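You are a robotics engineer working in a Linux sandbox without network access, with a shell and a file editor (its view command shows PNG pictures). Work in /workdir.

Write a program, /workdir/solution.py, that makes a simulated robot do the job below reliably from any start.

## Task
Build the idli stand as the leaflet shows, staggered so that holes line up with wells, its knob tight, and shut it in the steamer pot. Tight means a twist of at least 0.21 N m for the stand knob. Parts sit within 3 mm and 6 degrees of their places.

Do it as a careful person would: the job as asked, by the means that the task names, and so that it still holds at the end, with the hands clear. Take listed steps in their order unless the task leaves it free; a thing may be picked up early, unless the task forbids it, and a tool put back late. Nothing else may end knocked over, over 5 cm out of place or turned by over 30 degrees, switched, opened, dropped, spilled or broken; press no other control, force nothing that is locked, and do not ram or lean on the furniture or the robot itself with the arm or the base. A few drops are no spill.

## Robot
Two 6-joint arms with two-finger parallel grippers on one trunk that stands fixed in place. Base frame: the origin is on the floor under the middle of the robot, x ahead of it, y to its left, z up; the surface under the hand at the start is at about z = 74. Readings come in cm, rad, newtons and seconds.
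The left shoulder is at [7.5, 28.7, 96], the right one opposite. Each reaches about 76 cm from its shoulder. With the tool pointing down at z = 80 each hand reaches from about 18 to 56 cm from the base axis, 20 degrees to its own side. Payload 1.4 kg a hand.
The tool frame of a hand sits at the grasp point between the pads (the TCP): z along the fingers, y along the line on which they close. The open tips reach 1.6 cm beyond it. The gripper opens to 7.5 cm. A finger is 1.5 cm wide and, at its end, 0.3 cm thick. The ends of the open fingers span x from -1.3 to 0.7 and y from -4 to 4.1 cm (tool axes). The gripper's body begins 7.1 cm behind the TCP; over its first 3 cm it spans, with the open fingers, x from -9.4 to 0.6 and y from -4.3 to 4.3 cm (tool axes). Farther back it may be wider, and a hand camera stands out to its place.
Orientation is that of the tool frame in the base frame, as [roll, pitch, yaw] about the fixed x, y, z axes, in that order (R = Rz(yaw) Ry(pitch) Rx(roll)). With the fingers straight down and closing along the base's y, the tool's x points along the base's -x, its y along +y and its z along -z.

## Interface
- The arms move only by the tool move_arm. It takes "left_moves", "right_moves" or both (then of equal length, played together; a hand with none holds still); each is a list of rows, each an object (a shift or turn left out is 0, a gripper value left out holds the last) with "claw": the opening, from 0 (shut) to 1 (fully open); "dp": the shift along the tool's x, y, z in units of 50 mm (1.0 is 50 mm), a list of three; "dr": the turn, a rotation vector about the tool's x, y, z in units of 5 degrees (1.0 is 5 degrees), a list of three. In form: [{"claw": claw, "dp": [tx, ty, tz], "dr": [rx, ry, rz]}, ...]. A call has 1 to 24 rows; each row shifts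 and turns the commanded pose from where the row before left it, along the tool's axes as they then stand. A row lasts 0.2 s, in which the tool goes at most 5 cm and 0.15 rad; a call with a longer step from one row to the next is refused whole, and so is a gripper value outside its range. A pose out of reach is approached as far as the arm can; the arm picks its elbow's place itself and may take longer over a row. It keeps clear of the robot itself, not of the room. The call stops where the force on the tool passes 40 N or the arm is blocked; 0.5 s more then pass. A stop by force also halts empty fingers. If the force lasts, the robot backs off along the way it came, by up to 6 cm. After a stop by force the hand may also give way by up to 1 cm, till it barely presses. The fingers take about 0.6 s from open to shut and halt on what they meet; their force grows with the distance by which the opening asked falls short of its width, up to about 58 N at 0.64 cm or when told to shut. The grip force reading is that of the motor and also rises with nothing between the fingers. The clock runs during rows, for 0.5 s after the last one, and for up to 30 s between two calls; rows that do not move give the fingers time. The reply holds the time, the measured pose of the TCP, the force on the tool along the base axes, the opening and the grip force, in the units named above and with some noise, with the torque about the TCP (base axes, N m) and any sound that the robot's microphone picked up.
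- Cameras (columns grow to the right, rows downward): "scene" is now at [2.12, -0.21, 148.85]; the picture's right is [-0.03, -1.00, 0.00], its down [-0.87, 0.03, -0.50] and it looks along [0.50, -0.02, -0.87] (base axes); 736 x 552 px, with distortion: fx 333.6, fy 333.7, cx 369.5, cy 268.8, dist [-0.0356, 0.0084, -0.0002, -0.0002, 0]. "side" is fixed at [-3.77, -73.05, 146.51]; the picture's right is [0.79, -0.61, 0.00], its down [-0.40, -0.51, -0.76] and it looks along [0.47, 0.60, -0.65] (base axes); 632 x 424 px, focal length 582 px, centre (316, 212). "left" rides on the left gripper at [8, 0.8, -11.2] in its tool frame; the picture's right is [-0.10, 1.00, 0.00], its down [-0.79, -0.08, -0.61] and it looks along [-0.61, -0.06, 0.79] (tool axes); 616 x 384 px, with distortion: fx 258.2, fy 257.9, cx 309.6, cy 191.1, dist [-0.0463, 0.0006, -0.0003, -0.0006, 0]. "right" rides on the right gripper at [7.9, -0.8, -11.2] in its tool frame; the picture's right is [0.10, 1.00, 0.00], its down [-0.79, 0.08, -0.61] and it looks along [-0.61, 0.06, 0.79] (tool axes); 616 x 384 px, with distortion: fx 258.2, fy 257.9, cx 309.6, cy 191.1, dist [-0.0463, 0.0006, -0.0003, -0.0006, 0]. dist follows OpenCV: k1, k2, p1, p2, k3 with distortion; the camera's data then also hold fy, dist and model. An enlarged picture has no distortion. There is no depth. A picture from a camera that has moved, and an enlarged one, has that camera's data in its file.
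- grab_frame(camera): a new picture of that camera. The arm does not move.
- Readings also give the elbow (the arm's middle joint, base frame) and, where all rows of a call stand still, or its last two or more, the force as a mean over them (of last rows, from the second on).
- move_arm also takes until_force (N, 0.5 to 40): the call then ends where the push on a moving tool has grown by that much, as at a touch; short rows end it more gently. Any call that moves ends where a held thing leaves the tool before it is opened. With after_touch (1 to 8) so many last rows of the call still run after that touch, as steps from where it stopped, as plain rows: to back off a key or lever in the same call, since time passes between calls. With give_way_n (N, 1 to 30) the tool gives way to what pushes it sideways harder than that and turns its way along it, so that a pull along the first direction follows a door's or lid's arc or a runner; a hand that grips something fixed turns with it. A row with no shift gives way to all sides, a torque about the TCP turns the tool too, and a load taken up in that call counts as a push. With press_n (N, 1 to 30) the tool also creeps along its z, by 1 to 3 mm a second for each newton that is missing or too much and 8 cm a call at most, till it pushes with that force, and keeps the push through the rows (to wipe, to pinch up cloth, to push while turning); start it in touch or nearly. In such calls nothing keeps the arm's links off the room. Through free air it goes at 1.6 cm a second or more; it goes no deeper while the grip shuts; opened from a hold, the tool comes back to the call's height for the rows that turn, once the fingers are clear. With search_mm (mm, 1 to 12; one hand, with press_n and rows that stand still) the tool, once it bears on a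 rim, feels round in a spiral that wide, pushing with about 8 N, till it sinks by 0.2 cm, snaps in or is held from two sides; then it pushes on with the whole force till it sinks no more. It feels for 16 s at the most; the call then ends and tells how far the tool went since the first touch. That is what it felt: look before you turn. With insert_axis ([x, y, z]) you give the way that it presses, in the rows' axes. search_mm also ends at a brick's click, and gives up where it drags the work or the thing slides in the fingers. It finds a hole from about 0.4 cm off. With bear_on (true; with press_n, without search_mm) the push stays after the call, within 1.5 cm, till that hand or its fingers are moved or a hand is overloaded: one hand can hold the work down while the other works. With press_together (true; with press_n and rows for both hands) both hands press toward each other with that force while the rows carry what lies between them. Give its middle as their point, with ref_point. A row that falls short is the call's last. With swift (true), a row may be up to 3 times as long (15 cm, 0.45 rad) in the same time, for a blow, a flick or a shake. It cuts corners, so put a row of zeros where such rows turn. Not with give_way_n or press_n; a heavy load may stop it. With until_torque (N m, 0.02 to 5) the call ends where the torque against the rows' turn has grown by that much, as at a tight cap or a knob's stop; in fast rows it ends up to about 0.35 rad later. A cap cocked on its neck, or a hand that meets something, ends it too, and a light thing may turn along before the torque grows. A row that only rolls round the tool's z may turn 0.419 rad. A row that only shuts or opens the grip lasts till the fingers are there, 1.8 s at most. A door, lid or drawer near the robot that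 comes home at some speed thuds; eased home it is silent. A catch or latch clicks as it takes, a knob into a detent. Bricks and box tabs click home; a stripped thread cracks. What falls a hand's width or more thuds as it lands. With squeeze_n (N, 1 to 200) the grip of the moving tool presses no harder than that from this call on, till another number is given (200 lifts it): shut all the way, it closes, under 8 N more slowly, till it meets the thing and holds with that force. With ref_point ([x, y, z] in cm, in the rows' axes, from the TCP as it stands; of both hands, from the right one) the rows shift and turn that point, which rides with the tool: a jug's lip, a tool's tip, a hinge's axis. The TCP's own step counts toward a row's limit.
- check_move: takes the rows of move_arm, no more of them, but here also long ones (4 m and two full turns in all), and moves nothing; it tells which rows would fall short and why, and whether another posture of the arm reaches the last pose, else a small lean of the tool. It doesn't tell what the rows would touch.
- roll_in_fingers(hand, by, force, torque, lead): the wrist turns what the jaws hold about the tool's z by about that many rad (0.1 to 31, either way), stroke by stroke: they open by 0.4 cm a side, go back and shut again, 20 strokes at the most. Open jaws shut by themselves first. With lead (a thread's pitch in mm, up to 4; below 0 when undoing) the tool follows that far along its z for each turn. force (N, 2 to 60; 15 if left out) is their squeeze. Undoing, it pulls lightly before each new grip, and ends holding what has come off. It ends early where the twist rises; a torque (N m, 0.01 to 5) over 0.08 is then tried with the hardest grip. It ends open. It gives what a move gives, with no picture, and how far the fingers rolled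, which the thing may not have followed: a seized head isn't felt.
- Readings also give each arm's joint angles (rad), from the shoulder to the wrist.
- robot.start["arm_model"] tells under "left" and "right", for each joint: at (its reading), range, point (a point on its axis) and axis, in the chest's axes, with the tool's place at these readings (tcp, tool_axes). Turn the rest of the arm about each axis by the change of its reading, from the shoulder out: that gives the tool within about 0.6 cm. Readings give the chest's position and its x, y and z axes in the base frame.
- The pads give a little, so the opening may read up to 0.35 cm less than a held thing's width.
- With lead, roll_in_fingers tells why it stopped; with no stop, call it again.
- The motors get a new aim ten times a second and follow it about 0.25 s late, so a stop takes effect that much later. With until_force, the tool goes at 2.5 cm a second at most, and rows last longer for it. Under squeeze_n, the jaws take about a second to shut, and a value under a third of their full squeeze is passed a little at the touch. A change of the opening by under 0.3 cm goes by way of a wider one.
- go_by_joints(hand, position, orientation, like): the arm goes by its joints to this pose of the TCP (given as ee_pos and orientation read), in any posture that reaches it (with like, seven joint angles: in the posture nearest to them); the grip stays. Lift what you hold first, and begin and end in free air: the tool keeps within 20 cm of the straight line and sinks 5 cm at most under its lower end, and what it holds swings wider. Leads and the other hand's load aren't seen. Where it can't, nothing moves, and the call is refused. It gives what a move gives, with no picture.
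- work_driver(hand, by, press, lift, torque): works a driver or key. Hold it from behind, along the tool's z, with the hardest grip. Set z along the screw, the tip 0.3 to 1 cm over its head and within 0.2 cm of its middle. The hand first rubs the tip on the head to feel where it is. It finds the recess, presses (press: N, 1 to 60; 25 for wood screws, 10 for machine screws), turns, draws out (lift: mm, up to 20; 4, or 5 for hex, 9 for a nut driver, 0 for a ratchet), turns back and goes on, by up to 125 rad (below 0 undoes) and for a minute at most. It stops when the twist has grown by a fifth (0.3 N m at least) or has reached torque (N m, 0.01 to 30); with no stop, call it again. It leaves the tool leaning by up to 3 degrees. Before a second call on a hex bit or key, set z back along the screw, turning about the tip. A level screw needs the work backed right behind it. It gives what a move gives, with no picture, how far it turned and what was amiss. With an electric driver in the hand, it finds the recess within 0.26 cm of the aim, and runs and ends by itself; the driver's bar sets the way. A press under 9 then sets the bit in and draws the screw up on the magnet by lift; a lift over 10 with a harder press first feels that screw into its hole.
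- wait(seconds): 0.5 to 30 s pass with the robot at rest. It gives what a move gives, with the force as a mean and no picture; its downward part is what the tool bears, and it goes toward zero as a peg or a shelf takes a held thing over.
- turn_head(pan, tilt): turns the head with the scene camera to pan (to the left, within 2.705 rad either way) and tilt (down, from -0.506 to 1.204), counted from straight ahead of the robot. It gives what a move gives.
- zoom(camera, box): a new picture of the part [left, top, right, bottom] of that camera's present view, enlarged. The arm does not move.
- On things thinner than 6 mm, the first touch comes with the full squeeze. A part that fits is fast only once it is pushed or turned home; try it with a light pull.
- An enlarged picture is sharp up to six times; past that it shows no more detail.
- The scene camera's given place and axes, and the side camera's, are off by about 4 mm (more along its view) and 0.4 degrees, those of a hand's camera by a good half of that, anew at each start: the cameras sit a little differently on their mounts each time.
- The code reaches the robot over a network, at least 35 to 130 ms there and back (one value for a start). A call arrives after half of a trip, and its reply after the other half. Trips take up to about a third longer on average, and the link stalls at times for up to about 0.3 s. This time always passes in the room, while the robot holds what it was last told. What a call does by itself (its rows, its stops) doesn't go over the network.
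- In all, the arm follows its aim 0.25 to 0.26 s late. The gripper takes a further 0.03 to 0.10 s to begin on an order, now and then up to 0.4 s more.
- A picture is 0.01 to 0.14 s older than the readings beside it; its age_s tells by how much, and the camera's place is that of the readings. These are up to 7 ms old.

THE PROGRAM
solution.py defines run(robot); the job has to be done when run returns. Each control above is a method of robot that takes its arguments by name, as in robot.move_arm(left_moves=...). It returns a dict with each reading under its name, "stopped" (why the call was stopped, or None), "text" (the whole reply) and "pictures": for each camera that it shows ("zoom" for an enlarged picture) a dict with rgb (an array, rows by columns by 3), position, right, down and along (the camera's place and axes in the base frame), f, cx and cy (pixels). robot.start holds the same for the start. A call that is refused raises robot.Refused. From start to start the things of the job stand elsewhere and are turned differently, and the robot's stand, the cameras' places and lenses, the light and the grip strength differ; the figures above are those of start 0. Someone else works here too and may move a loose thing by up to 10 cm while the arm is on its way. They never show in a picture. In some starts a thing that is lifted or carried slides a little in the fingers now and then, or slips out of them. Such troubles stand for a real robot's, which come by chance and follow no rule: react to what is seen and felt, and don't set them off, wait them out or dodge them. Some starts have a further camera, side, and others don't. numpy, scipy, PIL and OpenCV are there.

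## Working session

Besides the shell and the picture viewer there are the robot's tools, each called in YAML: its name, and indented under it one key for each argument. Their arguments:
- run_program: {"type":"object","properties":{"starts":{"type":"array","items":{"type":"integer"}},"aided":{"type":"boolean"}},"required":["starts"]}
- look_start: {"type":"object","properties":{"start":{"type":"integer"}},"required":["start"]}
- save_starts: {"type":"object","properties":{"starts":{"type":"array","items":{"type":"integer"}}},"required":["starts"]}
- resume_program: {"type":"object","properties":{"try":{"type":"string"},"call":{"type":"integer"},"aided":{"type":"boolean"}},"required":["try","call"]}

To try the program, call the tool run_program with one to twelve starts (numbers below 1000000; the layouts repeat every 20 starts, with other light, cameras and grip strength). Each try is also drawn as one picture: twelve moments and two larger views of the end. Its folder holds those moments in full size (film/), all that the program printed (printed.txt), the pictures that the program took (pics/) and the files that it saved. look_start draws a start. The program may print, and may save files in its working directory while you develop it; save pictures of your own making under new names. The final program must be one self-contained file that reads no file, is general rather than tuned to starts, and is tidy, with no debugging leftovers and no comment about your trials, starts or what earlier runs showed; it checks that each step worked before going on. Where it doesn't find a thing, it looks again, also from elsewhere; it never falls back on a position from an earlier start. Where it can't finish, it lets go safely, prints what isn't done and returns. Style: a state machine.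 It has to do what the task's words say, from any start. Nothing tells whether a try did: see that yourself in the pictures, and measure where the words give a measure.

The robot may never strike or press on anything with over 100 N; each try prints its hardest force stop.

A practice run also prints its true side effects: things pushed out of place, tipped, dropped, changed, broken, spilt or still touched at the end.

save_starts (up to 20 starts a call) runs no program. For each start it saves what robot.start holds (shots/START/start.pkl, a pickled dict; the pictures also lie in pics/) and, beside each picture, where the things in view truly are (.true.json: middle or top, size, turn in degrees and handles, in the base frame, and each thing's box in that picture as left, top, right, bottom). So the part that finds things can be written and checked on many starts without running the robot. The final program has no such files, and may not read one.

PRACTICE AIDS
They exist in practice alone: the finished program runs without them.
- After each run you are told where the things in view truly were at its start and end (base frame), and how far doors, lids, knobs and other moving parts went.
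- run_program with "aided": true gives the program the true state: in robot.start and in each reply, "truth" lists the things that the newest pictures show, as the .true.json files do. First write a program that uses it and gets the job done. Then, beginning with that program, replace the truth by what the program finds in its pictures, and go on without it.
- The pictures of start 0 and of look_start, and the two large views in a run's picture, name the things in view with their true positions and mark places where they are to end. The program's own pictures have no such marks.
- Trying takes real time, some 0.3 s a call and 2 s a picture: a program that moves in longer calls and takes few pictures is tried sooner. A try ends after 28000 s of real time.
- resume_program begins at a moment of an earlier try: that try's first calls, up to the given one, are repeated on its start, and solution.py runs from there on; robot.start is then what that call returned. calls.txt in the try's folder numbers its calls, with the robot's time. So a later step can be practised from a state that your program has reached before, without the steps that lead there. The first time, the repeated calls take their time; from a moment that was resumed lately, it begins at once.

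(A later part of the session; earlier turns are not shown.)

```bash
cd /workdir && ls runs | tail -20 && wc -l src/* && grep -v ' fit' runs/031_start5/log.txt | tail -60
```

```text
030_start200
030_start201
030_start203
030_start204
030_start205
030_start206
030_start207
030_start210
030_start211
030_start213
030_start218
030_start219
031_start0
031_start11
031_start14
031_start17
031_start18
031_start2
031_start5
031_start9
   164 src/a_core.py
   321 src/b_vision.py
   115 src/c_things.py
   268 src/d_arm.py
   326 src/e_plan.py
   354 src/f_scene.py
   735 src/g_job.py
  2283 total
    state at call 70
    scene tiers 0 top_spacer False covered False plates 4 spacers 4 knob True
== pick call 89 t 80 real 245 cpu 15
    knob [50.24 -7.89 74.2 ] right [49.39 26.57 75.9  -0.   40.01] -> tip_over
    settle 91 [50.1  -8.11 78.75] lag [ 0.08  0.18  0.15 -0.18 -0.57  0.04] F [-3.1 -0.6  1. ] T [-0.01 -0.04 -0.03] trim [ 0.09 -0.25 -0.2 ]
    sight knob [50.47 -7.96 73.8 ] off [ 0.22 -0.07 -0.41] 
    slide 93 [50.39 -8.17 76.42] lag [ 0.    0.18  0.08  0.24 -0.05 -0.34] F [1.2 1.4 2. ] T [-0.06  0.09 -0.03]
    slide 94 [50.24 -8.09 75.32] lag [ 0.16  0.11  0.18  0.28 -0.63 -0.03] F [1.1 0.5 0.2] T [-0.06  0.1   0.04]
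    settle 95 [50.47 -7.98 75.49] lag [-0.07 -0.01  0.01 -0.09  0.02  0.12] F [ 1.1  0.  -0.6] T [-0.04  0.02  0.01] trim [ 0.21 -0.05 -0.01]
    grip 96 opening 2.83 [50.51 -7.93 75.52] lag [-0.11 -0.06 -0.02 -0.08  0.21  0.14] F [ 0.7  0.8 -0.1] T [0.   0.04 0.02]
    bear 0.2 96 [50.51 -7.93 75.52] lag [-0.11 -0.06 -0.02 -0.08  0.21  0.14] F [ 0.7  0.8 -0.1] T [0.   0.04 0.02]
    slide 97 [50.52 -7.96 78.31] lag [-0.12 -0.03  0.19 -0.31  0.1  -0.08] F [ 0.   0.3 -2.1] T [ 0.01 -0.07 -0.05]
    settle 98 [43.03  4.07 78.92] lag [ 0.06  0.02 -0.19 -0.1  -0.14  0.08] F [0.  0.5 1.1] T [-0.06  0.04  0.02] trim [0. 0. 0.]
    slide 99 [39.71  1.23 76.91] lag [ 3.38  2.86  0.46  0.2   0.09 -0.52] F [-1.9 -1.   0.7] T [ 0.01 -0.04  0.07]
    TIP OVER [38.79  0.36 75.73] yaw 17 lean 45.2
    release 100 opening 7.42 [39.83  1.24 76.92] lag [ 3.26  2.85  0.45 -0.12  0.12 -0.21] F [ 0.5 -1.5 -0.1] T [ 0.   -0.03  0.02]
    slide 101 [43.59  4.71 80.89] lag [-0.5  -0.62 -0.52  1.22 -1.52  0.13] F [3.6 1.8 1.8] T [ 0.02 -0.08  0.03]
== look call 101 t 107 real 285 cpu 16
  ! 102 move_arm stopped in row 24 (right hand): the arm was blocked; the commanded pose is now the measured one ['stopped in row 24 (right hand): the arm was blocked; the commanded pose is now the measured one']
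== recover call 102 t 113 real 293 cpu 16 the right arm was stopped: stopped in row 24 (right hand): the arm was blocked; the commanded pose is now the measured one
    bear 0.0 102 [ 37.1  -70.94 100.26] lag [0. 0. 0. 0. 0. 0.] F [ 3.5 -5.1  4.9] T [-0.09 -0.06  0.  ]
    release 103 opening 7.42 [ 37.09 -70.78  99.81] lag [ 0.01 -0.17  0.45 -0.72 -0.56 -0.11] F [ 3.7 -5.7  6.2] T [-0.12 -0.13  0.  ]
== look call 103 t 114 real 295 cpu 16
  ! 104 move_arm None ['right hand out of reach, approached as far as the arm can: row 1 (row 1: joint 4 at its end (1 is at the shoulder); short by 0.3 cm and 0.017 rad)']
== recover call 104 t 115 real 296 cpu 16 the right arm was stopped: out of reach
    bear 0.0 104 [ 37.09 -70.78  99.81] lag [0. 0. 0. 0. 0. 0.] F [ 4.2 -5.3  5.6] T [-0.14 -0.12 -0.01]
    release 105 opening 7.42 [ 37.12 -70.84  98.92] lag [-0.03  0.06  0.89 -0.77 -0.6  -0.17] F [ 4.6 -6.   4. ] T [-0.11 -0.1  -0.02]
== look call 105 t 116 real 298 cpu 16
  ! 106 move_arm None ['right hand out of reach, approached as far as the arm can: row 1 (row 1: joint 4 at its end (1 is at the shoulder); short by 0.6 cm and 0.035 rad)']
== recover call 106 t 117 real 299 cpu 16 the right arm was stopped: out of reach
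    bear 0.0 106 [ 37.12 -70.84  98.9 ] lag [0. 0. 0. 0. 0. 0.] F [ 3.9 -7.2  4.5] T [-0.13 -0.13 -0.02]
    release 107 opening 7.42 [ 37.12 -70.84  98.9 ] lag [0. 0. 0. 0. 0. 0.] F [ 4.7 -6.9  5.1] T [-0.12 -0.13 -0.02]
== look call 107 t 118 real 300 cpu 16
  ! 108 move_arm None ['right hand out of reach, approached as far as the arm can: row 1 (row 1: joint 4 at its end (1 is at the shoulder); short by 0.6 cm and 0.035 rad)']
== recover call 108 t 119 real 301 cpu 16 the right arm was stopped: out of reach
    bear 0.0 108 [ 37.12 -70.87  98.98] lag [0. 0. 0. 0. 0. 0.] F [ 3.4 -5.1  1.5] T [-0.09 -0.09  0.  ]
    release 109 opening 7.42 [ 37.15 -70.85  98.96] lag [-0.03 -0.02  0.02  0.    0.    0.  ] F [ 3.7 -5.   3.4] T [-0.13 -0.13  0.01]
== look call 109 t 120 real 302 cpu 16
  ! 110 move_arm None ['right hand out of reach, approached as far as the arm can: row 1 (row 1: joint 4 at its end (1 is at the shoulder); short by 0.7 cm and 0.035 rad)']
== recover call 110 t 121 real 304 cpu 16 the right arm was stopped: out of reach
    bear 0.0 110 [ 37.15 -70.84  98.96] lag [0. 0. 0. 0. 0. 0.] F [ 3.1 -6.1  2.7] T [-0.14 -0.08 -0.02]
    release 111 opening 7.42 [ 37.15 -70.84  98.96] lag [0. 0. 0. 0. 0. 0.] F [ 3.4 -5.3  3.4] T [-0.14 -0.12 -0.02]
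== look call 111 t 122 real 306 cpu 16
  ! 112 move_arm None ['right hand out of reach, approached as far as the arm can: row 1 (row 1: joint 4 at its end (1 is at the shoulder); short by 0.7 cm and 0.035 rad)']
== recover call 112 t 123 real 307 cpu 16 the right arm was stopped: out of reach
    bear 0.0 112 [ 37.15 -70.84  98.96] lag [0. 0. 0. 0. 0. 0.] F [ 3.5 -5.6  2.9] T [-0.13 -0.1  -0.04]
    release 113 opening 7.42 [ 37.12 -70.86  98.97] lag [ 0.02  0.02 -0.01  0.06 -0.08  0.05] F [ 4.6 -5.4  3.2] T [-0.15 -0.12 -0.03]
== look call 113 t 124 real 309 cpu 16
  ! 114 move_arm None ['right hand out of reach, approached as far as the arm can: row 1 (row 1: joint 4 at its end (1 is at the shoulder); short by 0.7 cm and 0.035 rad)']
== recover call 114 t 125 real 310 cpu 16 the right arm was stopped: out of reach
    bear 0.0 114 [ 37.12 -70.86  98.97] lag [0. 0. 0. 0. 0. 0.] F [ 3.8 -5.9  2.7] T [-0.14 -0.13 -0.01]
    release 115 opening 7.42 [ 37.12 -70.86  98.98] lag [ 0.   -0.   -0.01  0.    0.    0.  ] F [ 3.9 -5.6  3.9] T [-0.13 -0.13 -0.01]
== look call 115 t 126 real 311 cpu 16
  ! 116 move_arm None ['right hand out of reach, approached as far as the arm can: row 1 (row 1: joint 4 at its end (1 is at the shoulder); short by 0.7 cm and 0.035 rad)']
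== recover call 116 t 127 real 312 cpu 16 the right arm was stopped: out of reach
    bear 0.0 116 [ 37.12 -70.86  98.98] lag [0. 0. 0. 0. 0. 0.] F [ 4.1 -5.8  3.2] T [-0.14 -0.13 -0.02]
    release 117 opening 7.42 [ 37.12 -70.86  98.98] lag [0. 0. 0. 0. 0. 0.] F [ 4.7 -6.6  3.1] T [-0.17 -0.13 -0.02]
== give_up call 117 t 128 real 315 cpu 16
  ! 118 move_arm None ['right hand out of reach, approached as far as the arm can: row 1 (row 1: joint 4 at its end (1 is at the shoulder); short by 0.7 cm and 0.035 rad)']
END call 118 t 129 real 316 cpu 16
```

```bash
cd /workdir && cat src/d_arm.py
```

```text
# ---------------------------------------------------------------- the arms

FULL_OPENING = 7.5
STIFFNESS = np.array([8000, 8000, 8000, 1000, 1000, 1000])  # N cm to the rad
STICTION = np.array([2.5, 5.5, 3.5, 4.3, 3.8, 3.5]) / 1000  # how far friction keeps a joint behind its command
TIP = np.array([0.7, 0.0, 1.6])  # between the fingers' foremost corners, in the TCP's frame

# Joint offsets, base shift, camera shift, camera turn and the give of four joints under gravity.
ERROR_MEAN = np.r_[np.zeros(15), np.array([0.2, 0.3, 0.5, 0.1]) * DEG]
ERROR_SIGMA = np.r_[np.array([0.7, 1, 1, 4, 3, 4]) * DEG, 1.5, 1, 1, [0.3] * 3,
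                    [0.3 * DEG] * 3, np.array([0.2, 0.5, 0.4, 0.3]) * DEG]


class Arm:
    """One arm with its gripper and camera. Poses given to it are those of the fingers' tip.

    load is the thing that it holds, with its pose in the tip's frame; way_out is the pose to which
    it has to withdraw before it may go anywhere else.
    """

    def __init__(self, robot, side):
        self.robot, self.side = robot, side
        start = robot.start
        axis = start["arm_model"][side]["point"][0]
        self.base = np.array([axis[0], axis[1], 0.0]) + start["chest position"]
        self.error = ERROR_MEAN.copy()
        self.take_readings(start)
        self.aim, self.goal = self.reading, self.pose
        self.trim = np.zeros(6)
        self.weight = 0.0
        self.load = self.way_out = None
        self.parked = self.adrift = self.shaking = False
        self.mount = self.reading.inverse() @ picture_pose(start["pictures"][side])
        self.lens = View(start["pictures"][side], Pose(np.zeros(3)))

    def take_readings(self, reply):
        turn = Rotation.from_euler("xyz", reply[self.side + "_orientation"])
        self.reading = Pose(reply[self.side + "_ee_pos"], turn.as_matrix())
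        self.opening = reply[self.side + "_gripper_width"]
        self.angles = list(reply[self.side + "_joint angles"])
        self.torque = np.array(reply[self.side + "_wrist_torque"])
        self.stopped = reply["stopped"] or ("out of reach" if "out of reach" in reply["text"] else None)
        self.leant = "leant on" in reply["text"]

    # From the motors' readings to true poses and back.

    @staticmethod
    def joint_errors(q, error):
        fore = q[1] + q[2]
        hand = np.sin(fore + q[3]) * np.cos(q[4])
        elbow = 0.98 * np.sin(fore) - 0.24 * np.cos(fore) + 0.3 * hand
        loads = np.array([1.3 * np.sin(q[1]) + elbow, elbow, hand, np.sin(q[4])])
        return error[:6] + np.r_[0, loads * error[15:], 0]

    def true_tcp(self, reading, error):
        q = arm_joints(self.base, reading)
        return arm_frames(self.base + error[6:9], q + self.joint_errors(q, error))[-1]

    def true_mount(self, error):
        return self.mount.nudged(error[9:15])

    def camera_pose(self, reading, error):
        return self.true_tcp(reading, error) @ self.true_mount(error)

    def joints_for(self, pose):
        """The motors' angles that bring the tip to a pose."""
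        q = arm_joints(self.base + self.error[6:9], pose @ Pose(-TIP))
        return q - self.joint_errors(q - self.error[:6], self.error)

    def margin(self, pose):
        """How far the nearest joint stays from its end at a pose; below 0 out of reach."""
        q = self.joints_for(pose)
        return min((q - JOINT_LOW).min(), (JOINT_HIGH - q).min())

    @property
    def pose(self):
        return self.true_tcp(self.reading, self.error) @ Pose(TIP)

    @property
    def eye(self):
        """The camera's pose in the tip's frame."""
        return Pose(-TIP) @ self.true_mount(self.error)

    # Moving.

    def aim_for(self, pose, weight, ways=0.0):
        """The command for a pose, led by what the soft joints give to a weight and to friction.

        ways tells for each joint, from -1 to 1, which way it is turning.
        """
        q = self.joints_for(pose.nudged(self.trim))
        shoulder, elbow, pitch, wrist, tcp = arm_frames(self.base, q)
        hinges = [(shoulder, 1), (elbow, 1), (pitch, 1), (pitch, 0), (wrist, 2)]
        lift = [np.cross(frame.R[:, axis], tcp.apply(TIP) - frame.p)[2] for frame, axis in hinges]
        return arm_frames(self.base, q + ways * STICTION + weight * np.r_[0, lift] / STIFFNESS)[-1]

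    def rows_through(self, aims):
        steps = [last.inverse() @ aim for last, aim in zip([self.aim] + aims, aims)]
        return [{"dp": (step.p / 5).tolist(), "dr": (to_rotvec(step.R) / (5 * DEG)).tolist()} for step in steps]

    def allows(self, poses):
        """Asks the robot whether the arm can pass through the poses."""
        rows = self.rows_through([self.aim_for(pose, self.weight) for pose in poses[::-len(poses) // 20][::-1]])
        return "fall short" not in self.robot.check_move(**{self.side + "_moves": rows})["text"]

    def send(self, rows, **options):
        self.take_readings(self.robot.move_arm(**{self.side + "_moves": rows}, **options))
        self.parked, self.shaking = False, True
        lost = self.load if self.load and self.opening < max(self.load.kind.width - 0.9, 0.15) else None
        if lost:
            self.load, self.weight = None, 0.0
        if self.stopped:
            self.goal, self.trim, self.weight, self.adrift = self.pose, np.zeros(6), max(self.weight, 0.0), True
            self.aim = self.aim_for(self.goal, self.weight)
        if lost:
            raise Trouble(f"the {lost.kind.name} has slipped out of the fingers")
        if self.stopped and "until_torque" not in options:
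            raise Trouble(f"the {self.side} arm was stopped: {self.stopped}")

    def realign(self):
        """After a stop the robot's own aim is not known; in free air this sets it anew."""
        angles = Rotation.from_matrix(self.aim.R).as_euler("xyz")
        self.take_readings(self.robot.go_by_joints(hand=self.side, position=self.aim.p.tolist(),
                                                   orientation=angles.tolist(), like=self.angles))
        self.adrift = False

    def follow(self, poses, opening=None, stride=4.8, **options):
        """Passes through the poses, one to a row, or in more rows where the command's step exceeds the stride."""
        aims, angles, ways = [], arm_joints(self.base, self.reading), np.zeros(6)
        for pose in poses:
            before, angles = angles, self.joints_for(pose)
            ways = np.clip(ways + (angles - before) / 0.002, -1, 1)
            last = aims[-1] if aims else self.aim
            twist = self.aim_for(pose, self.weight, ways).twist_from(last)
            count = int(max(np.linalg.norm(twist[:3]) / stride, np.linalg.norm(twist[3:]) / 0.145)) + 1
            aims += [last.nudged(twist * (k + 1) / count) for k in range(count)]
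        self.goal = poses[-1]
        for first in range(0, len(aims), 24):
            rows = self.rows_through(aims[first:first + 24])
            self.aim = aims[first:first + 24][-1]
            if opening is not None:
                rows[0]["claw"] = opening / FULL_OPENING
            self.send(rows, **options)
            if self.stopped:
                return

    def slide(self, to, speed=8.0, **options):
        """Goes straight to a pose, at a speed in cm a second."""
        twist = to.twist_from(self.goal)
        length = max(np.linalg.norm(twist[:3]), 25 * np.linalg.norm(twist[3:]))
        count = int(length / (0.2 * speed)) + 1
        self.follow([self.goal.nudged(twist * (k + 1) / count) for k in range(count)], **options)

    @property
    def lag(self):
        """The twist from where the tip is to where it should be."""
        return self.goal.twist_from(self.pose)

    def turn_about(self, point, angle, step=8 * DEG, **options):
        """Swings the hand about the upright through a point."""
        angles = np.linspace(0, angle, int(abs(angle) / step) + 2)[1:]
        self.follow([Pose(point, rot_z(a)) @ self.goal.shifted(-point) for a in angles], **options)

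    def settle(self, within=0.07, tries=4):
        """In free air, leads the command by what the joints fall short, till the tip is at its goal."""
        for _ in range(tries):
            miss = np.linalg.norm(self.lag[:3] * [1, 1, 0.5])
            if miss > 2.5 or self.leant:
                raise Trouble(f"something holds the {self.side} arm back")
            if miss < within:
                break
            self.trim = self.trim + (0.5 if miss < 0.25 else 0.9) * self.lag
            self.follow([self.goal] * 2)

    def sink(self, pose, heights, axis=UP):
        """Comes down through some heights over a pose, in free air up to the last, learning from each step."""
        for height in heights:
            self.trim = self.trim + np.clip(0.4 * self.lag, -0.5, 0.5)
            self.slide(pose.shifted(height * axis), 5)

    def bear(self, weight):
        """Takes up a weight in newtons where the hand is; below 0 it presses down."""
        for step in np.linspace(self.weight, weight, int(np.ceil(abs(weight - self.weight) / 7.5)) + 1)[1:]:
            slight, self.weight = abs(step - self.weight) < 0.5, step
            if not slight:
                self.follow([self.goal], stride=0.8)

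    def most_press(self, pose):
        """The hardest push at a pose whose command lies near enough not to be taken for a blocked arm."""
        slack = self.aim_for(pose, 0.0).p - self.aim_for(pose, -20.0).p
        return 20.0 * 10.5 / np.linalg.norm(slack)

    def grip(self, opening, **options):
        self.send([{"claw": opening / FULL_OPENING}, {}], **options)

    def release(self, opening):
        """Opens the fingers, if need be again after a stop."""
        self.load, self.weight = None, 0.0
        for _ in range(3):
            with contextlib.suppress(Trouble):
                self.follow([self.goal] * 3, opening)
            if self.opening > opening - 0.5:
                return
        raise Trouble(f"the {self.side} fingers don't open")

    @property
    def load_pose(self):
        return self.pose @ self.load.pose

    def tip_for(self, pose):
        """The tip's pose that brings the load to a pose."""
        return pose @ self.load.pose.inverse()

    # Looking.

    def look(self, point, radius):
        """An enlarged view of a ball about a point, taken once the hand has come to rest."""
        if self.shaking:
            time.sleep(0.3)
            self.shaking = False
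        self.lens.pose = self.camera_pose(self.reading, self.error)
        picture = take_picture(self.robot, self.side, self.lens, point, radius)
        self.reading = picture_pose(picture) @ self.mount.inverse()
        return View(picture, self.camera_pose(self.reading, self.error))

    def calibrate(self, sightings):
        """Fits the arm's errors to pairs of a reading and the camera's true pose."""
        noise = np.r_[[0.1] * 3, [0.15 * DEG] * 3]

        def misfit(error):
            misses = [self.camera_pose(reading, error).twist_from(seen) / noise for reading, seen in sightings]
            return np.r_[np.concatenate(misses), (error - ERROR_MEAN) / ERROR_SIGMA]

        fit = least_squares(misfit, self.error, x_scale=ERROR_SIGMA, loss="soft_l1", f_scale=2.0)
        self.error = fit.x
        self.goal = self.true_tcp(self.aim, self.error) @ Pose(TIP)
        return np.abs(fit.fun[:6 * len(sightings)]).reshape(-1, 6).max(1)


def take_picture(robot, camera, lens, point=None, radius=None):
    if point is None:
        return robot.grab_frame(camera=camera)["pictures"][camera]
    half = np.clip(radius * lens.scale(point), lens.size[1] / 12, lens.size[1] / 2) * lens.size / lens.size[1]
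    middle = np.clip(lens.project(point), half, lens.size - half)
    box = np.r_[middle - half, middle + half]
    return robot.zoom(camera=camera, box=[int(round(v)) for v in box])["pictures"]["zoom"]


class Head:
    """The scene camera; level is the correction that its given pose needs."""

    def __init__(self, robot):
        self.robot = robot
        self.level = Pose(np.zeros(3))
        self.lens = View(robot.start["pictures"]["scene"], picture_pose(robot.start["pictures"]["scene"]))

    def look(self, point=None, radius=None):
        picture = take_picture(self.robot, "scene", self.lens, point, radius)
        view = View(picture, self.level @ picture_pose(picture))
        if point is None:
            self.lens = view
        return view

    def correct(self, by):
        self.level = by @ self.level
        self.lens.pose = by @ self.lens.pose
```

```bash
cd /workdir && cat src/g_job.py
```

```text
# ---------------------------------------------------------------- the job

PRESS = 24.0  # N on the knob, so that the stand's foot holds on the table
FREE_TWIST, TIGHT_TWIST, MOST_TWIST = 0.22, 0.37, 0.47  # N m as read, of which the joints' friction takes about 0.11
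MOST_SETBACKS, MOST_PICKS = 7, 40
AIMS = np.array([[-0.06, 0, 0], [-0.35, 0, 0], [0.25, 0, 0], [-0.1, 0.25, 0], [-0.1, -0.25, 0]])  # beside the rod
NEAR_RIM = {STAND: Outline(0.08, [(5.41, 0.33, 0, 0, 70), (5.51, 0, 0, 0, 70)]),
            PLATE: Outline(0.08, [(7.554, 0.1, 0.09, 0, 60)]),
            POT: Outline(0.1, [(8.895, 15.44, 0.174, 0, 60), (8.895, 15.44, -0.174, 0, 60)])}


class Job:
    """The state machine. Each state is a method that does one step and returns the next state.

    begin -> calibrate -> look -> decide -> pick -> a delivery -> look ...
    The deliveries are thread, restagger, draw_near, put_in_pot, cover and set_aside. With the knob on
    the rod, decide leads to reach_knob -> screw ... -> tighten; with nothing to take, to search; with
    the pot shut, to finish.
    A Trouble in any state leads to recover, and from there to look or to give_up.
    """

    def __init__(self, robot):
        self.robot, self.head = robot, Head(robot)
        self.arms = [Arm(robot, side) for side in ("left", "right")]
        self.uncalibrated = list(self.arms)
        self.scene = self.back = None
        self.plan = self.delivery = self.taken = self.stagger = self.stroke = None
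        self.tight = self.potted = self.searched = False
        self.setbacks = self.picks = self.drawings = self.pressings = self.centrings = self.seatings = 0
        self.turns, self.lead = 0.0, np.array([0.12, 0.0, 0.0])
        self.misses, self.lifted, self.dice = [], set(), np.random.default_rng(0)

    # Getting ready.

    def begin(self):
        """Clears the head's view, levels its camera and finds how far back the work surface is free."""
        for arm in self.arms:
            self.park(arm)
        self.robot.turn_head(pan=-0.05 + (0, 0.2, -0.2)[self.setbacks % 3], tilt=1.05)
        self.head, self.uncalibrated = Head(self.robot), list(self.arms)
        self.head.look()
        scene = Scene(self.head)
        if len(scene.plates) < 3 or not scene.stand or not scene.pot:
            raise Trouble("the plates, the stand and the pot are not all to be seen")
        self.head.correct(scene.levelling())
        self.back = max([plate.p[0] + 9 for plate in scene.plates] + [scene.pot.p[0] + 12])
        self.scene = Scene(self.head, self.back)
        return self.calibrate

    def calibrate(self):
        """Finds an arm's errors from where its camera sees the plates' holes in several postures."""
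        arm, sightings = self.uncalibrated[0], []
        marks = np.vstack([plate.pose.apply(HOLES) for plate in self.scene.plates])
        for pose, middle in calibration_views(arm, self.scene):
            self.travel(arm, pose)
            view = arm.look(middle, 12)
            pivot = Pose(view.pose.p)
            moved, used = fit_spots(view, view.dark_spots(middle), pivot, pivot.local(marks),
                                    deviations(2, 2, 0.1, 0.1), 0.22 * view.focal[0], np.arange(-4, 5) * 2.5 * DEG)
            if used.sum() >= 18:
                sightings.append((arm.reading, pivot @ moved.inverse() @ view.pose))
                arm.calibrate(sightings)
        self.park(arm)
        if len(sightings) < 4 or (arm.calibrate(sightings) < 4).sum() < 4:
            raise Trouble(f"the {arm.side} hand's camera doesn't agree with the head's")
        self.uncalibrated.remove(arm)
        return self.calibrate if self.uncalibrated else self.look

    # Finding out what is next.

    def look(self):
        for arm in self.arms:
            self.park(arm)
        before, self.scene = self.scene, Scene(self.head, self.back)
        # The table's first picture is kept, since a load hides some of it and the stack is mirrored in it.
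        self.scene.overviews = before.overviews[:1] + self.scene.overviews
        if not self.carrier:
            self.scene.find_fallen()
        return self.decide

    def decide(self):
        scene = self.scene
        if self.carrier:
            return self.delivery if self.setbacks < 3 else self.set_aside
        if scene.covered and self.potted and scene.lid.pose.lean < (1.1 + 0.45 * self.seatings) * DEG:
            return self.finish
        if scene.top_knob and not self.tight:
            far = flat(scene.stand.p - self.nearest_arm(scene.stand).base) > 47.5 and self.drawings < 2
            return self.pick if far and self.prepare(*self.drawing()) else self.reach_knob
        if scene.lacks_small_parts and not self.tight and not self.searched:
            under_lid = scene.lid and LID not in self.lifted
            return self.pick if under_lid and self.prepare(*self.clearing(scene.lid)) else self.search
        if any(self.prepare(*errand) for errand in self.errands()):
            return self.pick
        tried, self.misses = self.misses, []
        return self.decide if len(tried) > 1 else self.search

    def prepare(self, things, goal, delivery):
        self.plan, self.delivery = self.choose_grasp(things, goal), delivery
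        return bool(self.plan)

    def errands(self):
        """What to take next, where to and how; after that, what would make way for it."""
        scene = self.scene
        if scene.covered:
            yield ([scene.lid], self.lid_goal(), self.cover) if self.potted else self.clearing(scene.lid)
        elif not scene.stand or not scene.pot:
            return
        elif self.tight and scene.top_plate:
            off_centre = flat(scene.stand.p - scene.pot.p)
            self.potted = off_centre < np.interp(self.centrings, (2, 4, 6, 7), (0.14, 0.2, 0.3, 1.2))
            if not self.potted:
                yield [scene.built_stand], self.pot_goal(), self.put_in_pot
                if scene.top_knob and not scene.potted and self.drawings < 4:
                    yield self.drawing()
            elif scene.lid:
                yield [scene.lid], self.lid_goal(), self.cover
                yield self.clearing(scene.lid)
        elif self.stagger_error() > 3 * DEG:
            yield [scene.top_plate], self.stagger_goal(), self.restagger
        else:
            self.stagger = None
            yield from (self.clearing(part) for part in scene.small_parts if part.kind.feet)
            yield from self.plate_errands() if scene.top_spacer else self.small_errands()

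    def plate_errands(self):
        """A plate that leans on something or crowds the stand goes first."""
        scene, goal = self.scene, self.rod_goal(PLATE)
        yield from (self.clearing(part) for part in scene.small_parts if self.shaded(part, scene.tiers + 1))
        close = [plate for plate in scene.plates if flat(plate.p - scene.stand.p) < 2 * PLATE_RADIUS + 0.5]
        yield [plate for plate in scene.free_plates if plate.pose.lean > 7 * DEG], goal, self.thread
        if len(close) < 2:
            yield [plate for plate in scene.free_plates if plate in close or not close], goal, self.thread
        if scene.plates:
            yield self.clearing(scene.stand)
        yield scene.free_plates, goal, self.thread

    def small_errands(self):
        """A spacer that the plates would hide or crowd goes first; for a missing one, what may hide it is moved."""
        scene = self.scene
        kind = SPACER if scene.tiers < TIERS else KNOB
        goal, wanted = self.rod_goal(kind), scene.spacers if kind is SPACER else scene.small_parts
        parts = [part for part in wanted if part.kind is kind and not (
            scene.lid and flat(part.p - scene.lid.p) < LID.radius + kind.radius + 0.3)]
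        yield [part for part in parts if self.shaded(part, TIERS, 1.0)], goal, self.thread
        yield parts, goal, self.thread
        yield from (self.clearing(part) for part in parts)
        hidden = not wanted and self.setbacks > 2 and STAND not in self.lifted
        if hidden or any(flat(part.p - scene.stand.p) < 22 for part in wanted):
            yield self.clearing(scene.stand)
        if scene.lid and LID not in self.lifted:
            yield self.clearing(scene.lid)

    def clearing(self, thing):
        return [thing], self.aside_goal(thing), self.set_aside

    def drawing(self):
        return [self.scene.top_knob], self.near_goal(), self.draw_near

    def stagger_error(self):
        """How far the plate last put on is turned from its place; 0 where the stand has been moved since."""
        if not self.stagger:
            return 0.0
        top = self.scene.top_plate
        if not top or np.linalg.norm(top.p - self.stagger.p) > 1.5:
            return 0.0
        return abs(wrap(top.pose.yaw - self.stagger.yaw, PLATE_PERIOD))

    def shaded(self, part, tiers, awkward=3.0):
        """Whether a small part would be out of sight or hard to take with so many plates on the stand."""
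        if flat(part.p - self.scene.stand.p) > 24:
            return False
        room = self.scene.room([part], [Thing(PLATE, Pose(self.scene.stand.p + plate_height(tiers) * UP))])
        return any(room.hides(point, self.scene.eye) for point in part.p + ring(1.2, 1.0, 4)) or not any(
            cost < awkward for cost, _, _ in grasps(part, self.arms, room))

    def search(self):
        """Looks over the table with the hands' cameras for what the head doesn't see."""
        scene, known, self.searched = self.scene, len(self.scene.things), True
        for arm in self.arms[::-1]:
            for pose in lookouts(arm, scene.room()):
                self.travel(arm, pose)
                ahead = np.r_[(pose.p + 10 * (pose.R[:, 2] - pose.R[:, 0]))[:2], TABLE]
                scene.gather(arm, [(ahead, 100)] + [(ahead + side * pose.R[:, 1], 13) for side in (-13, 13)])
                if len(scene.things) > known:
                    self.park(arm)
                    return self.decide
            self.park(arm)
        self.setbacks += 2
        raise Trouble("the next part can't be found or reached")

    # Where things go.

    def nearest_arm(self, thing):
        return min(self.arms, key=lambda arm: flat(thing.p - arm.base))

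    def rim_marks(self, thing):
        return thing.pose.apply(NEAR_RIM[thing.kind].seen_from(thing.pose.local(self.scene.eye))[0][::4])

    def rod_goal(self, kind):
        scene = self.scene
        if not scene.stand or kind is not (PLATE if scene.top_spacer else SPACER if scene.tiers < TIERS else KNOB):
            return Goal(scene.room(), [], 0)
        room, rod_top = scene.room([scene.stand]), scene.stand.p[2] + ROD_TOP
        seat = scene.stand.p + (COLLAR_TOP + scene.tiers * TIER) * UP
        if kind is SPACER:
            return Goal(room, [seat], rod_top + 2.2 - seat[2], rod_top=rod_top)
        if kind is KNOB:
            return Goal(room, [seat + THREAD_LENGTH * UP], rod_top + 1.6 - seat[2], twist=-60 * DEG)
        crowded = any(flat(thing.p - seat) < PLATE_RADIUS + thing.kind.radius + 0.5
                      for thing in scene.things if thing not in scene.stack + scene.small_parts + scene.plates)
        seat = seat + SPACER_HEIGHT * UP
        over = np.r_[seat[:2], rod_top + WELL_DEPTH + 2.2]
        yaws = scene.top_plate and scene.top_plate.pose.yaw + STAGGER + PLATE_PERIOD * np.arange(3)
        marks = np.vstack([over + ring(5.5, 0, 16), self.rim_marks(scene.top_plate or scene.stand)])
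        return Goal(room, [] if crowded else [seat], over[2] - seat[2], yaws, rod_top, marks=marks, eye=scene.eye)

    def stagger_goal(self):
        top = self.scene.top_plate
        yaw = top.pose.yaw + wrap(self.stagger.yaw - top.pose.yaw, PLATE_PERIOD)
        return Goal(self.scene.room(self.scene.stack), [top.p], 0.5, [yaw])

    def near_goal(self):
        """Places to which the stand can slide, handy for the arm that serves the pot."""
        scene = self.scene
        others = [thing for thing in scene.things if thing not in scene.stack]
        spots = scene.handy_spots(scene.built_stand, others, [self.nearest_arm(scene.pot or scene.stand)], sliding=True)
        return Goal(scene.room(scene.stack), [np.r_[spot[:2], scene.top_knob.p[2]] for spot in spots], HOVER)

    def pot_goal(self):
        pot = self.scene.pot
        if not pot:
            return Goal(self.scene.room(), [], 0)
        point, rise = pot.p + (POT_FLOOR + KNOB_SEAT) * UP, POT_RIM - POT_FLOOR + 2.2
        marks = np.vstack([point + ring(5.5, z - HUB_HEIGHT) for z in (0, rise)] + [self.rim_marks(pot)])
        return Goal(self.scene.room(self.scene.stack), [point], rise, marks=marks, eye=self.scene.eye)

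    def lid_goal(self):
        pot = self.scene.pot
        if not pot:
            return Goal(self.scene.room(), [], 0)
        point, rise = pot.p + LID_SEAT * UP, 6.0
        marks = np.vstack([point + ring(9.0, rise, 16), self.rim_marks(pot)])
        room = self.scene.room([self.scene.lid] + self.scene.stack)
        return Goal(room, [point], rise, marks=marks, eye=self.scene.eye)

    def aside_goal(self, thing, or_back=False):
        """Bare places on the table, the handiest first; a plate only goes back to where it lay."""
        scene, kind = self.scene, thing.kind
        own = scene.stack if kind in (STAND, BUILT_STAND) else [thing]
        others = [other for other in scene.things if other not in own]
        arms = [self.nearest_arm(scene.stand)] if kind.small and scene.stand else self.arms
        spots = [] if kind is PLATE else scene.handy_spots(thing, others, arms)
        vacant = all(flat(other.p - thing.p) > other.kind.radius + kind.radius - 1.5 for other in others)
        if or_back and (vacant or self.setbacks > MOST_SETBACKS):
            spots.append(thing.p)
        return Goal(scene.room(own), spots, HOVER)

    # Taking things.

    def choose_grasp(self, things, goal):
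        """The thing, arm, grasp and way there that suit both the taking and the goal best, or None."""
        scene, options, placings = self.scene, [], {}
        for thing in things if goal.points else []:
            own = scene.stack if thing.kind is BUILT_STAND or thing in scene.stack else [thing]
            rod_top = scene.stand.p[2] + ROD_TOP if thing is scene.top_plate else 0.0
            missed = [arm for arm, place in self.misses if flat(place - thing.p) < 1.5]
            arms = [arm for arm in self.arms if missed.count(arm) < 2]
            options += [(cost + self.dice.uniform(0, self.setbacks), thing, arm, grasp)
                        for cost, arm, grasp in grasps(thing, arms, scene.room(own), rod_top)]
        ranked = []
        for cost, thing, arm, grasp in sorted(options, key=lambda option: option[0]):
            load = Thing(thing.kind, grasp.inverse() @ thing.pose)
            key = (arm, round(load.pose.R[0, 2], 2)) if goal.yaws is None else len(ranked)
            if key not in placings:
                placings[key] = goal.best(arm, load)[0]
            ranked.append((cost + placings[key], thing, arm, grasp, load))
< truncated lines 278-398 >
...(self, arm, pose, within=0.07, speed=6.0):
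        arm.slide(arm.tip_for(pose), speed)
        arm.settle(within)

    def put_down(self, arm, pose):
        self.bring(arm, pose.shifted(0.7 * UP), 0.15)
        arm.way_out = arm.way_out or arm.goal.p[2] + HOVER
        arm.slide(arm.goal.shifted(-0.8 * UP), 2)
        self.let_go(arm, arm.load.kind.opening)

    def let_go(self, arm, opening):
        with contextlib.suppress(Trouble):
            arm.bear(0.0)
        arm.release(opening)
        self.withdraw(arm)

    # Watching a load.

    def track(self, arm, view):
        """Learns from a picture how the load sits in the fingers; tells whether it was seen."""
        kind = arm.load.kind
        outline = {LID: LID.outline, BUILT_STAND: PLATE.outline}.get(kind, kind.handle)
        offset = Pose(-HUB_HEIGHT * UP * (kind is BUILT_STAND))

        def fit(sigma):
            pose, share = outline.fit(view, arm.load_pose @ offset, sigma, 1.1)
            return pose @ offset.inverse(), share

        firm = fit(deviations(0.25, 0.15, 0.01 if kind is BUILT_STAND else 0.004, 0.1))
        slid = fit(deviations(0.5, 0.5, 0.15, 0.1))
        pose, share = slid if slid[1] > firm[1] + 0.13 else firm
        if kind is LID:  # glare alters its apparent size, so the arm knows its height better than the picture
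            sight = pose.p - view.pose.p
            pose = pose.shifted(sight * (arm.load_pose.p[2] - pose.p[2]) / sight[2])
        if share > 0.3:
            arm.load.pose = arm.pose.inverse() @ pose
        return share > 0.3

    def confirm(self, arm, view, thing):
        """Makes sure by its near rim, as far as the arm leaves it in sight, that a thing has not been moved."""
        in_sight = share_in_sight(arm, arm.pose, hand_balls(arm.opening), self.rim_marks(thing), self.scene.eye)
        pose, share = NEAR_RIM[thing.kind].fit(view, thing.pose, deviations(0.2, 0.01, 0.002), 0.4)
        if in_sight > 0.3 and (share < 0.5 * in_sight or flat(pose.p - thing.p) > 0.4):
            raise Trouble(f"the {'pot' if thing.kind is POT else 'stand'} is not where it was")

    def find_rod(self, arm):
        """The rod's tip, as the camera sees it that also watches the load over it.

        A hand's camera tells its distance poorly, so that is averaged with where the head saw the stand.
        """
        scene, kind = self.scene, arm.load.kind
        known = scene.stand.p + ROD_TOP * UP
        if kind is PLATE:
            below = scene.top_plate or scene.stand
            view = self.head.look((arm.load_pose.p + below.p) / 2, 13)
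            self.confirm(arm, view, below)
            self.track(arm, view)
            return known
        view = arm.look(known - 1.1 * UP, 2.4)
        outline = ROD_IN_HUB if kind is KNOB else ROD
        stand, share = outline.fit(view, scene.stand.pose, deviations(0.5, 0.5, 0.002), 1.0)
        if kind is KNOB:  # the hub is easier to find, but has play on the rod
            stand, share = ROD_TIP.fit(view, stand, deviations(0.1, 0.02, 0.002), 0.08)
        if share < 0.4:
            raise Trouble("the stand is not where it was")
        if not self.track(arm, arm.look(arm.load_pose.apply(kind.grip * UP), kind.grip + 1.2)):
            raise Trouble(f"the {kind.name} sits badly in the fingers")
        tip = stand.apply(ROD_TOP * UP)
        sight = (tip - view.pose.p) / np.linalg.norm(tip - view.pose.p)
        return tip + sight * ((known - tip) @ sight) / 2

    def steer(self, arm, pose, within):
        """Brings the load to a pose over the pot, by what the head sees of both."""
        pot = self.scene.pot
        for _ in range(4):
            view = self.head.look((arm.load_pose.p + pot.p + POT_RIM * UP) / 2, 11 + 0.25 * (pose.p[2] - pot.p[2] - 14))
            if pose.p[2] > pot.p[2] + POT_RIM + 2:
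                self.confirm(arm, view, pot)
            self.track(arm, view)
            foot = arm.load.kind.hull[:, 2].min() * UP
            if max(flat(arm.load_pose.apply(point) - pose.apply(point)) for point in (foot, 0 * UP)) < within:
                return
            self.bring(arm, pose, 0.6 * within, 4)

    # The deliveries.

    def thread(self):
        """Lowers a spacer, a plate or the knob onto the rod; where it catches on the tip, it tries beside."""
        arm = self.carrier
        kind, goal = arm.load.kind, self.rod_goal(arm.load.kind)
        end = self.carry(arm, goal)
        if not end:
            return self.set_aside
        self.stagger = Pose(goal.points[0], end.R) if kind is PLATE and self.scene.tiers else None
        ahead = rot_z(bearing(arm.goal.R[:, 1]) - np.pi / 2)
        for offset in AIMS:
            at_tip = self.line_up(arm, end.R, ahead @ offset)
            if self.slip_on(arm, at_tip):
                break
            arm.bear(kind.weight)
            arm.slide(arm.goal.shifted((arm.way_out - arm.goal.p[2]) * UP), 6)
        else:
            raise Trouble(f"the {kind.name} doesn't go onto the rod")
        if kind is KNOB:
            arm.load, self.turns = None, 0.0
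            arm.turn_about(at_tip.p, goal.twist)
        else:
            depth = self.scene.stand.p[2] + ROD_TOP - (goal.best(arm, arm.load)[2] or end).p[2]
            arm.slide(arm.tip_for(at_tip.shifted((0.1 - depth) * UP)), 5)
            if arm.lag[2] < -1.2 or flat(arm.lag) > 0.8:
                raise Trouble(f"the {kind.name} sticks on the rod")
        self.let_go(arm, kind.opening)
        self.setbacks = 0
        return self.look

    def line_up(self, arm, turn, offset):
        """Centres the load over the rod and returns its pose at the tip; the joints have play, so it looks anew."""
        for _ in range(4):
            at_tip = Pose(self.find_rod(arm) + offset, turn)
            if flat(arm.load_pose.p - at_tip.p) < 0.1:
                break
            tip = arm.tip_for(at_tip)
            arm.sink(tip, [arm.way_out - tip.p[2]])
        return at_tip

    def slip_on(self, arm, at_tip):
        """Lowers the load over the rod's tip in steps too short to slide it off; tells whether it went on."""
        def went(depth):
            offset = arm.load_pose.p - at_tip.p
            return offset[2] < -depth and flat(offset) < 0.6

        arm.sink(arm.tip_for(at_tip), (1.2, 0.55, -0.8))
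        if not went(0.35):
            return False
        if arm.load.kind is KNOB:
            arm.bear(-3.0)
            return went(0.72)
        arm.slide(arm.goal.shifted(-0.7 * UP), 4)
        return went(0.9)

    def restagger(self):
        arm = self.carrier
        error = wrap(self.stagger.yaw - arm.load_pose.yaw, PLATE_PERIOD)
        axis, arm.load = arm.load_pose.p, None
        arm.turn_about(axis, error, 4 * DEG)
        self.let_go(arm, PLATE.opening)
        return self.look

    def draw_near(self):
        """Slides the stand over the table by its knob, with a light push that keeps a loose knob on the rod."""
        arm = self.carrier
        end, knob = self.near_goal().best(arm, arm.load)[2], arm.load_pose
        self.drawings += 1
        tip, arm.load = arm.tip_for(Pose(np.r_[(end or knob).p[:2], knob.p[2]], (end or knob).R)), None
        arm.bear(-2.0)
        arm.slide(tip, 3)
        self.let_go(arm, KNOB.opening)
        return self.look

    def put_in_pot(self):
        """Lowers the stand into the pot; the soft arm shifts as it lets go, so it aims off by the last miss."""
        arm = self.carrier
        end = self.carry(arm, self.pot_goal())
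        if not end:
            return self.set_aside
        if arm.load_pose.p[2] > end.p[2] + POT_RIM:
            self.steer(arm, Pose(np.r_[end.p[:2], arm.load_pose.p[2]], end.R), 0.3)
            for height in (12, 6):
                self.bring(arm, end.shifted(height * UP), 0.2)
        else:
            end = Pose(end.p, rot_z(arm.load_pose.yaw))
        end = end.shifted(self.lead + 0.5 * UP)
        self.bring(arm, end, 0.1, 4)
        self.steer(arm, end, 0.08)
        arm.slide(arm.goal.shifted(-0.5 * UP), 1.5)
        self.centrings += 1
        arm.way_out = arm.goal.p[2] + HOVER + 1
        self.let_go(arm, BUILT_STAND.opening)
        self.setbacks = 0
        following = self.look()
        if self.scene.potted:
            self.lead[:2] += 0.8 * np.clip(self.scene.pot.p - self.scene.stand.p, -0.4, 0.4)[:2]
        return following

    def cover(self):
        """Sets the lid on the pot; where it rests on the rim, it tries nearer and farther for the deepest place."""
        arm = self.carrier
        end = self.carry(arm, self.lid_goal())
        if not end:
            return self.set_aside
        if arm.load_pose.p[2] < end.p[2] + 3:
            end = Pose(end.p, rot_z(arm.load_pose.yaw))
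        self.bring(arm, end.shifted(4.5 * UP), 0.15)
        self.steer(arm, end.shifted(4.5 * UP), 0.3)
        self.bring(arm, end.shifted(1.5 * UP), 0.08, 4)
        self.steer(arm, end.shifted(1.5 * UP), 0.08)
        over, away, tries = arm.goal, heading(bearing(end.p - self.scene.eye)), []
        for offset in (0, -0.3, 0.3, -0.6, 0.6):
            tries.append((self.set_on_pot(arm, over.shifted(offset * away)), offset))
            if tries[-1][0] < 0.12:
                self.seatings += 1
                break
        else:
            self.set_on_pot(arm, over.shifted(min(tries)[1] * away))
        self.let_go(arm, LID.opening)
        self.setbacks = 0
        return self.look

    def set_on_pot(self, arm, over):
        """Lowers the lid from a pose over the pot under a light push; tells how far above its seat it stays."""
        if arm.weight < 0:
            arm.bear(LID.weight)
            arm.slide(over, 4)
            arm.settle(0.08)
        arm.slide(over.shifted(-1.5 * UP), 2)
        arm.bear(-1.5)
        return -arm.lag[2]

    def set_aside(self):
        arm = self.carrier
        end = self.carry(arm, self.aside_goal(self.taken, or_back=True))
        if not end:
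            raise Trouble(f"there is no place for the {arm.load.kind.name}")
        self.put_down(arm, end)
        return self.look

    # The knob.

    def reach_knob(self):
        """Chooses a stroke, brings the open hand down round the knob and grips it."""
        stroke = self.stroke = Stroke.best(self.arms, self.scene)
        if not stroke:
            raise Trouble("no hand can turn the knob")
        arm = stroke.arm
        self.travel(arm, stroke.grasp(0.5).shifted(HOVER * UP), opening=stroke.OPENING)
        arm.settle(0.3, 1)
        seen = self.sight(arm, stroke.plate)
        stroke.axis = (stroke.axis + seen.p) / 2
        stroke.plate.pose = Pose(stroke.axis, rot_z(seen.yaw))
        arm.way_out = arm.goal.p[2]
        arm.slide(stroke.grasp(0.5), 5)
        self.take_knob()
        return self.screw

    def take_knob(self):
        """Swings the open hand back round the knob and grips; tells how far the top plate has turned since."""
        stroke = self.stroke
        arm, plate = stroke.arm, stroke.plate
        back = wrap(bearing(stroke.grasp().R[:, 1]) - bearing(arm.goal.R[:, 1]) - 2.5) + 2.5
        arm.turn_about(plate.p, back)
        seen = self.sight(arm, plate)
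        if flat(seen.p - plate.p) > 1.5:
            raise Trouble("the stand is not where it was")
        turned, plate.pose = wrap(seen.yaw - plate.pose.yaw, PLATE_PERIOD), Pose(plate.p, rot_z(seen.yaw))
        stroke.axis = seen.p
        arm.goal = stroke.grasp()
        arm.settle(0.25, 2)
        self.close_on(arm, KNOB, KNOB.squeeze)
        return abs(turned)

    def screw(self):
        """Turns the knob down by one stroke that also draws the stand back; once seated, the stand turns with it."""
        stroke = self.stroke
        arm = stroke.arm
        arm.weight = -3.0
        arm.turn_about((stroke.axis + stroke.plate.p) / 2, -stroke.angle, until_torque=0.5)
        blocked = arm.stopped
        self.turns += stroke.angle / (2 * np.pi)
        arm.release(stroke.OPENING)
        return self.tighten if self.take_knob() > 20 * DEG or blocked or self.turns > 7.5 else self.screw

    def tighten(self):
        """Presses the stand onto the table, so that it can't turn along, and twists the knob tight."""
        stroke = self.stroke
        arm, enough = stroke.arm, TIGHT_TWIST - 0.02 * min(self.pressings, 2)
        self.close_on(arm, KNOB, BUILT_STAND.squeeze)
        arm.bear(-min(PRESS + 3 * self.pressings, arm.most_press(arm.goal), 30))
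        twists = np.zeros(0)
        for _ in range(int(min(stroke.angle, 100 * DEG) / (8 * DEG))):
            arm.turn_about(stroke.axis, -8 * DEG, 4 * DEG)
            twists = np.append(twists, arm.torque[2])
            if twists[-1] > MOST_TWIST or (twists > enough).sum() > 2 or flat(arm.lag) > 1.5:
                break
        self.tight = twists[-1] > MOST_TWIST or (twists > enough).sum() > 1
        arm.bear(0.0)
        arm.release(stroke.OPENING)
        if self.tight:
            self.withdraw(arm)
            self.setbacks = 0
            return self.look
        self.setbacks += 1
        if self.setbacks > MOST_SETBACKS:
            raise Trouble("the knob doesn't get tight")
        self.take_knob()
        if twists.max() < FREE_TWIST:
            self.turns = min(self.turns, 6.0)
            return self.screw
        self.pressings += 1
        return self.tighten

    # Endings.

    def recover(self, trouble):
        """Frees the hands from where they are, keeping hold of a load, and looks again."""
        print(f"Looking again: {trouble}.")
        self.setbacks += 1
        for arm in self.arms:
            if not arm.load and not arm.parked:
                with contextlib.suppress(Trouble, self.robot.Refused):
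                    self.let_go(arm, np.clip(arm.opening + 1.5, KNOB.opening, FULL_OPENING))
        if self.setbacks > MOST_SETBACKS:
            return self.give_up
        return self.begin if self.uncalibrated else self.look

    def give_up(self):
        with contextlib.suppress(Trouble, self.robot.Refused):
            if self.carrier:
                self.set_aside()
        for arm in self.arms:
            with contextlib.suppress(Trouble, self.robot.Refused):
                self.park(arm)
        steps = [("stacking the spacers and plates", self.tight or self.scene and self.scene.tiers == TIERS),
                 ("tightening the knob", self.tight), ("setting the stand in the pot", self.potted),
                 ("shutting the pot", False), ("putting down what a hand holds", not self.carrier)]
        print("Not done: " + ", ".join(step for step, done in steps if not done) + ".")

    def finish(self):
        print("The stand is built, its knob is tight and it is shut in the pot.")


def run(robot):
    job = Job(robot)
    state = job.begin
    while state:
        try:
            state = job.give_up() if job.picks > MOST_PICKS else state()
        except (Trouble, robot.Refused) as trouble:
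            state = job.recover(trouble)
```

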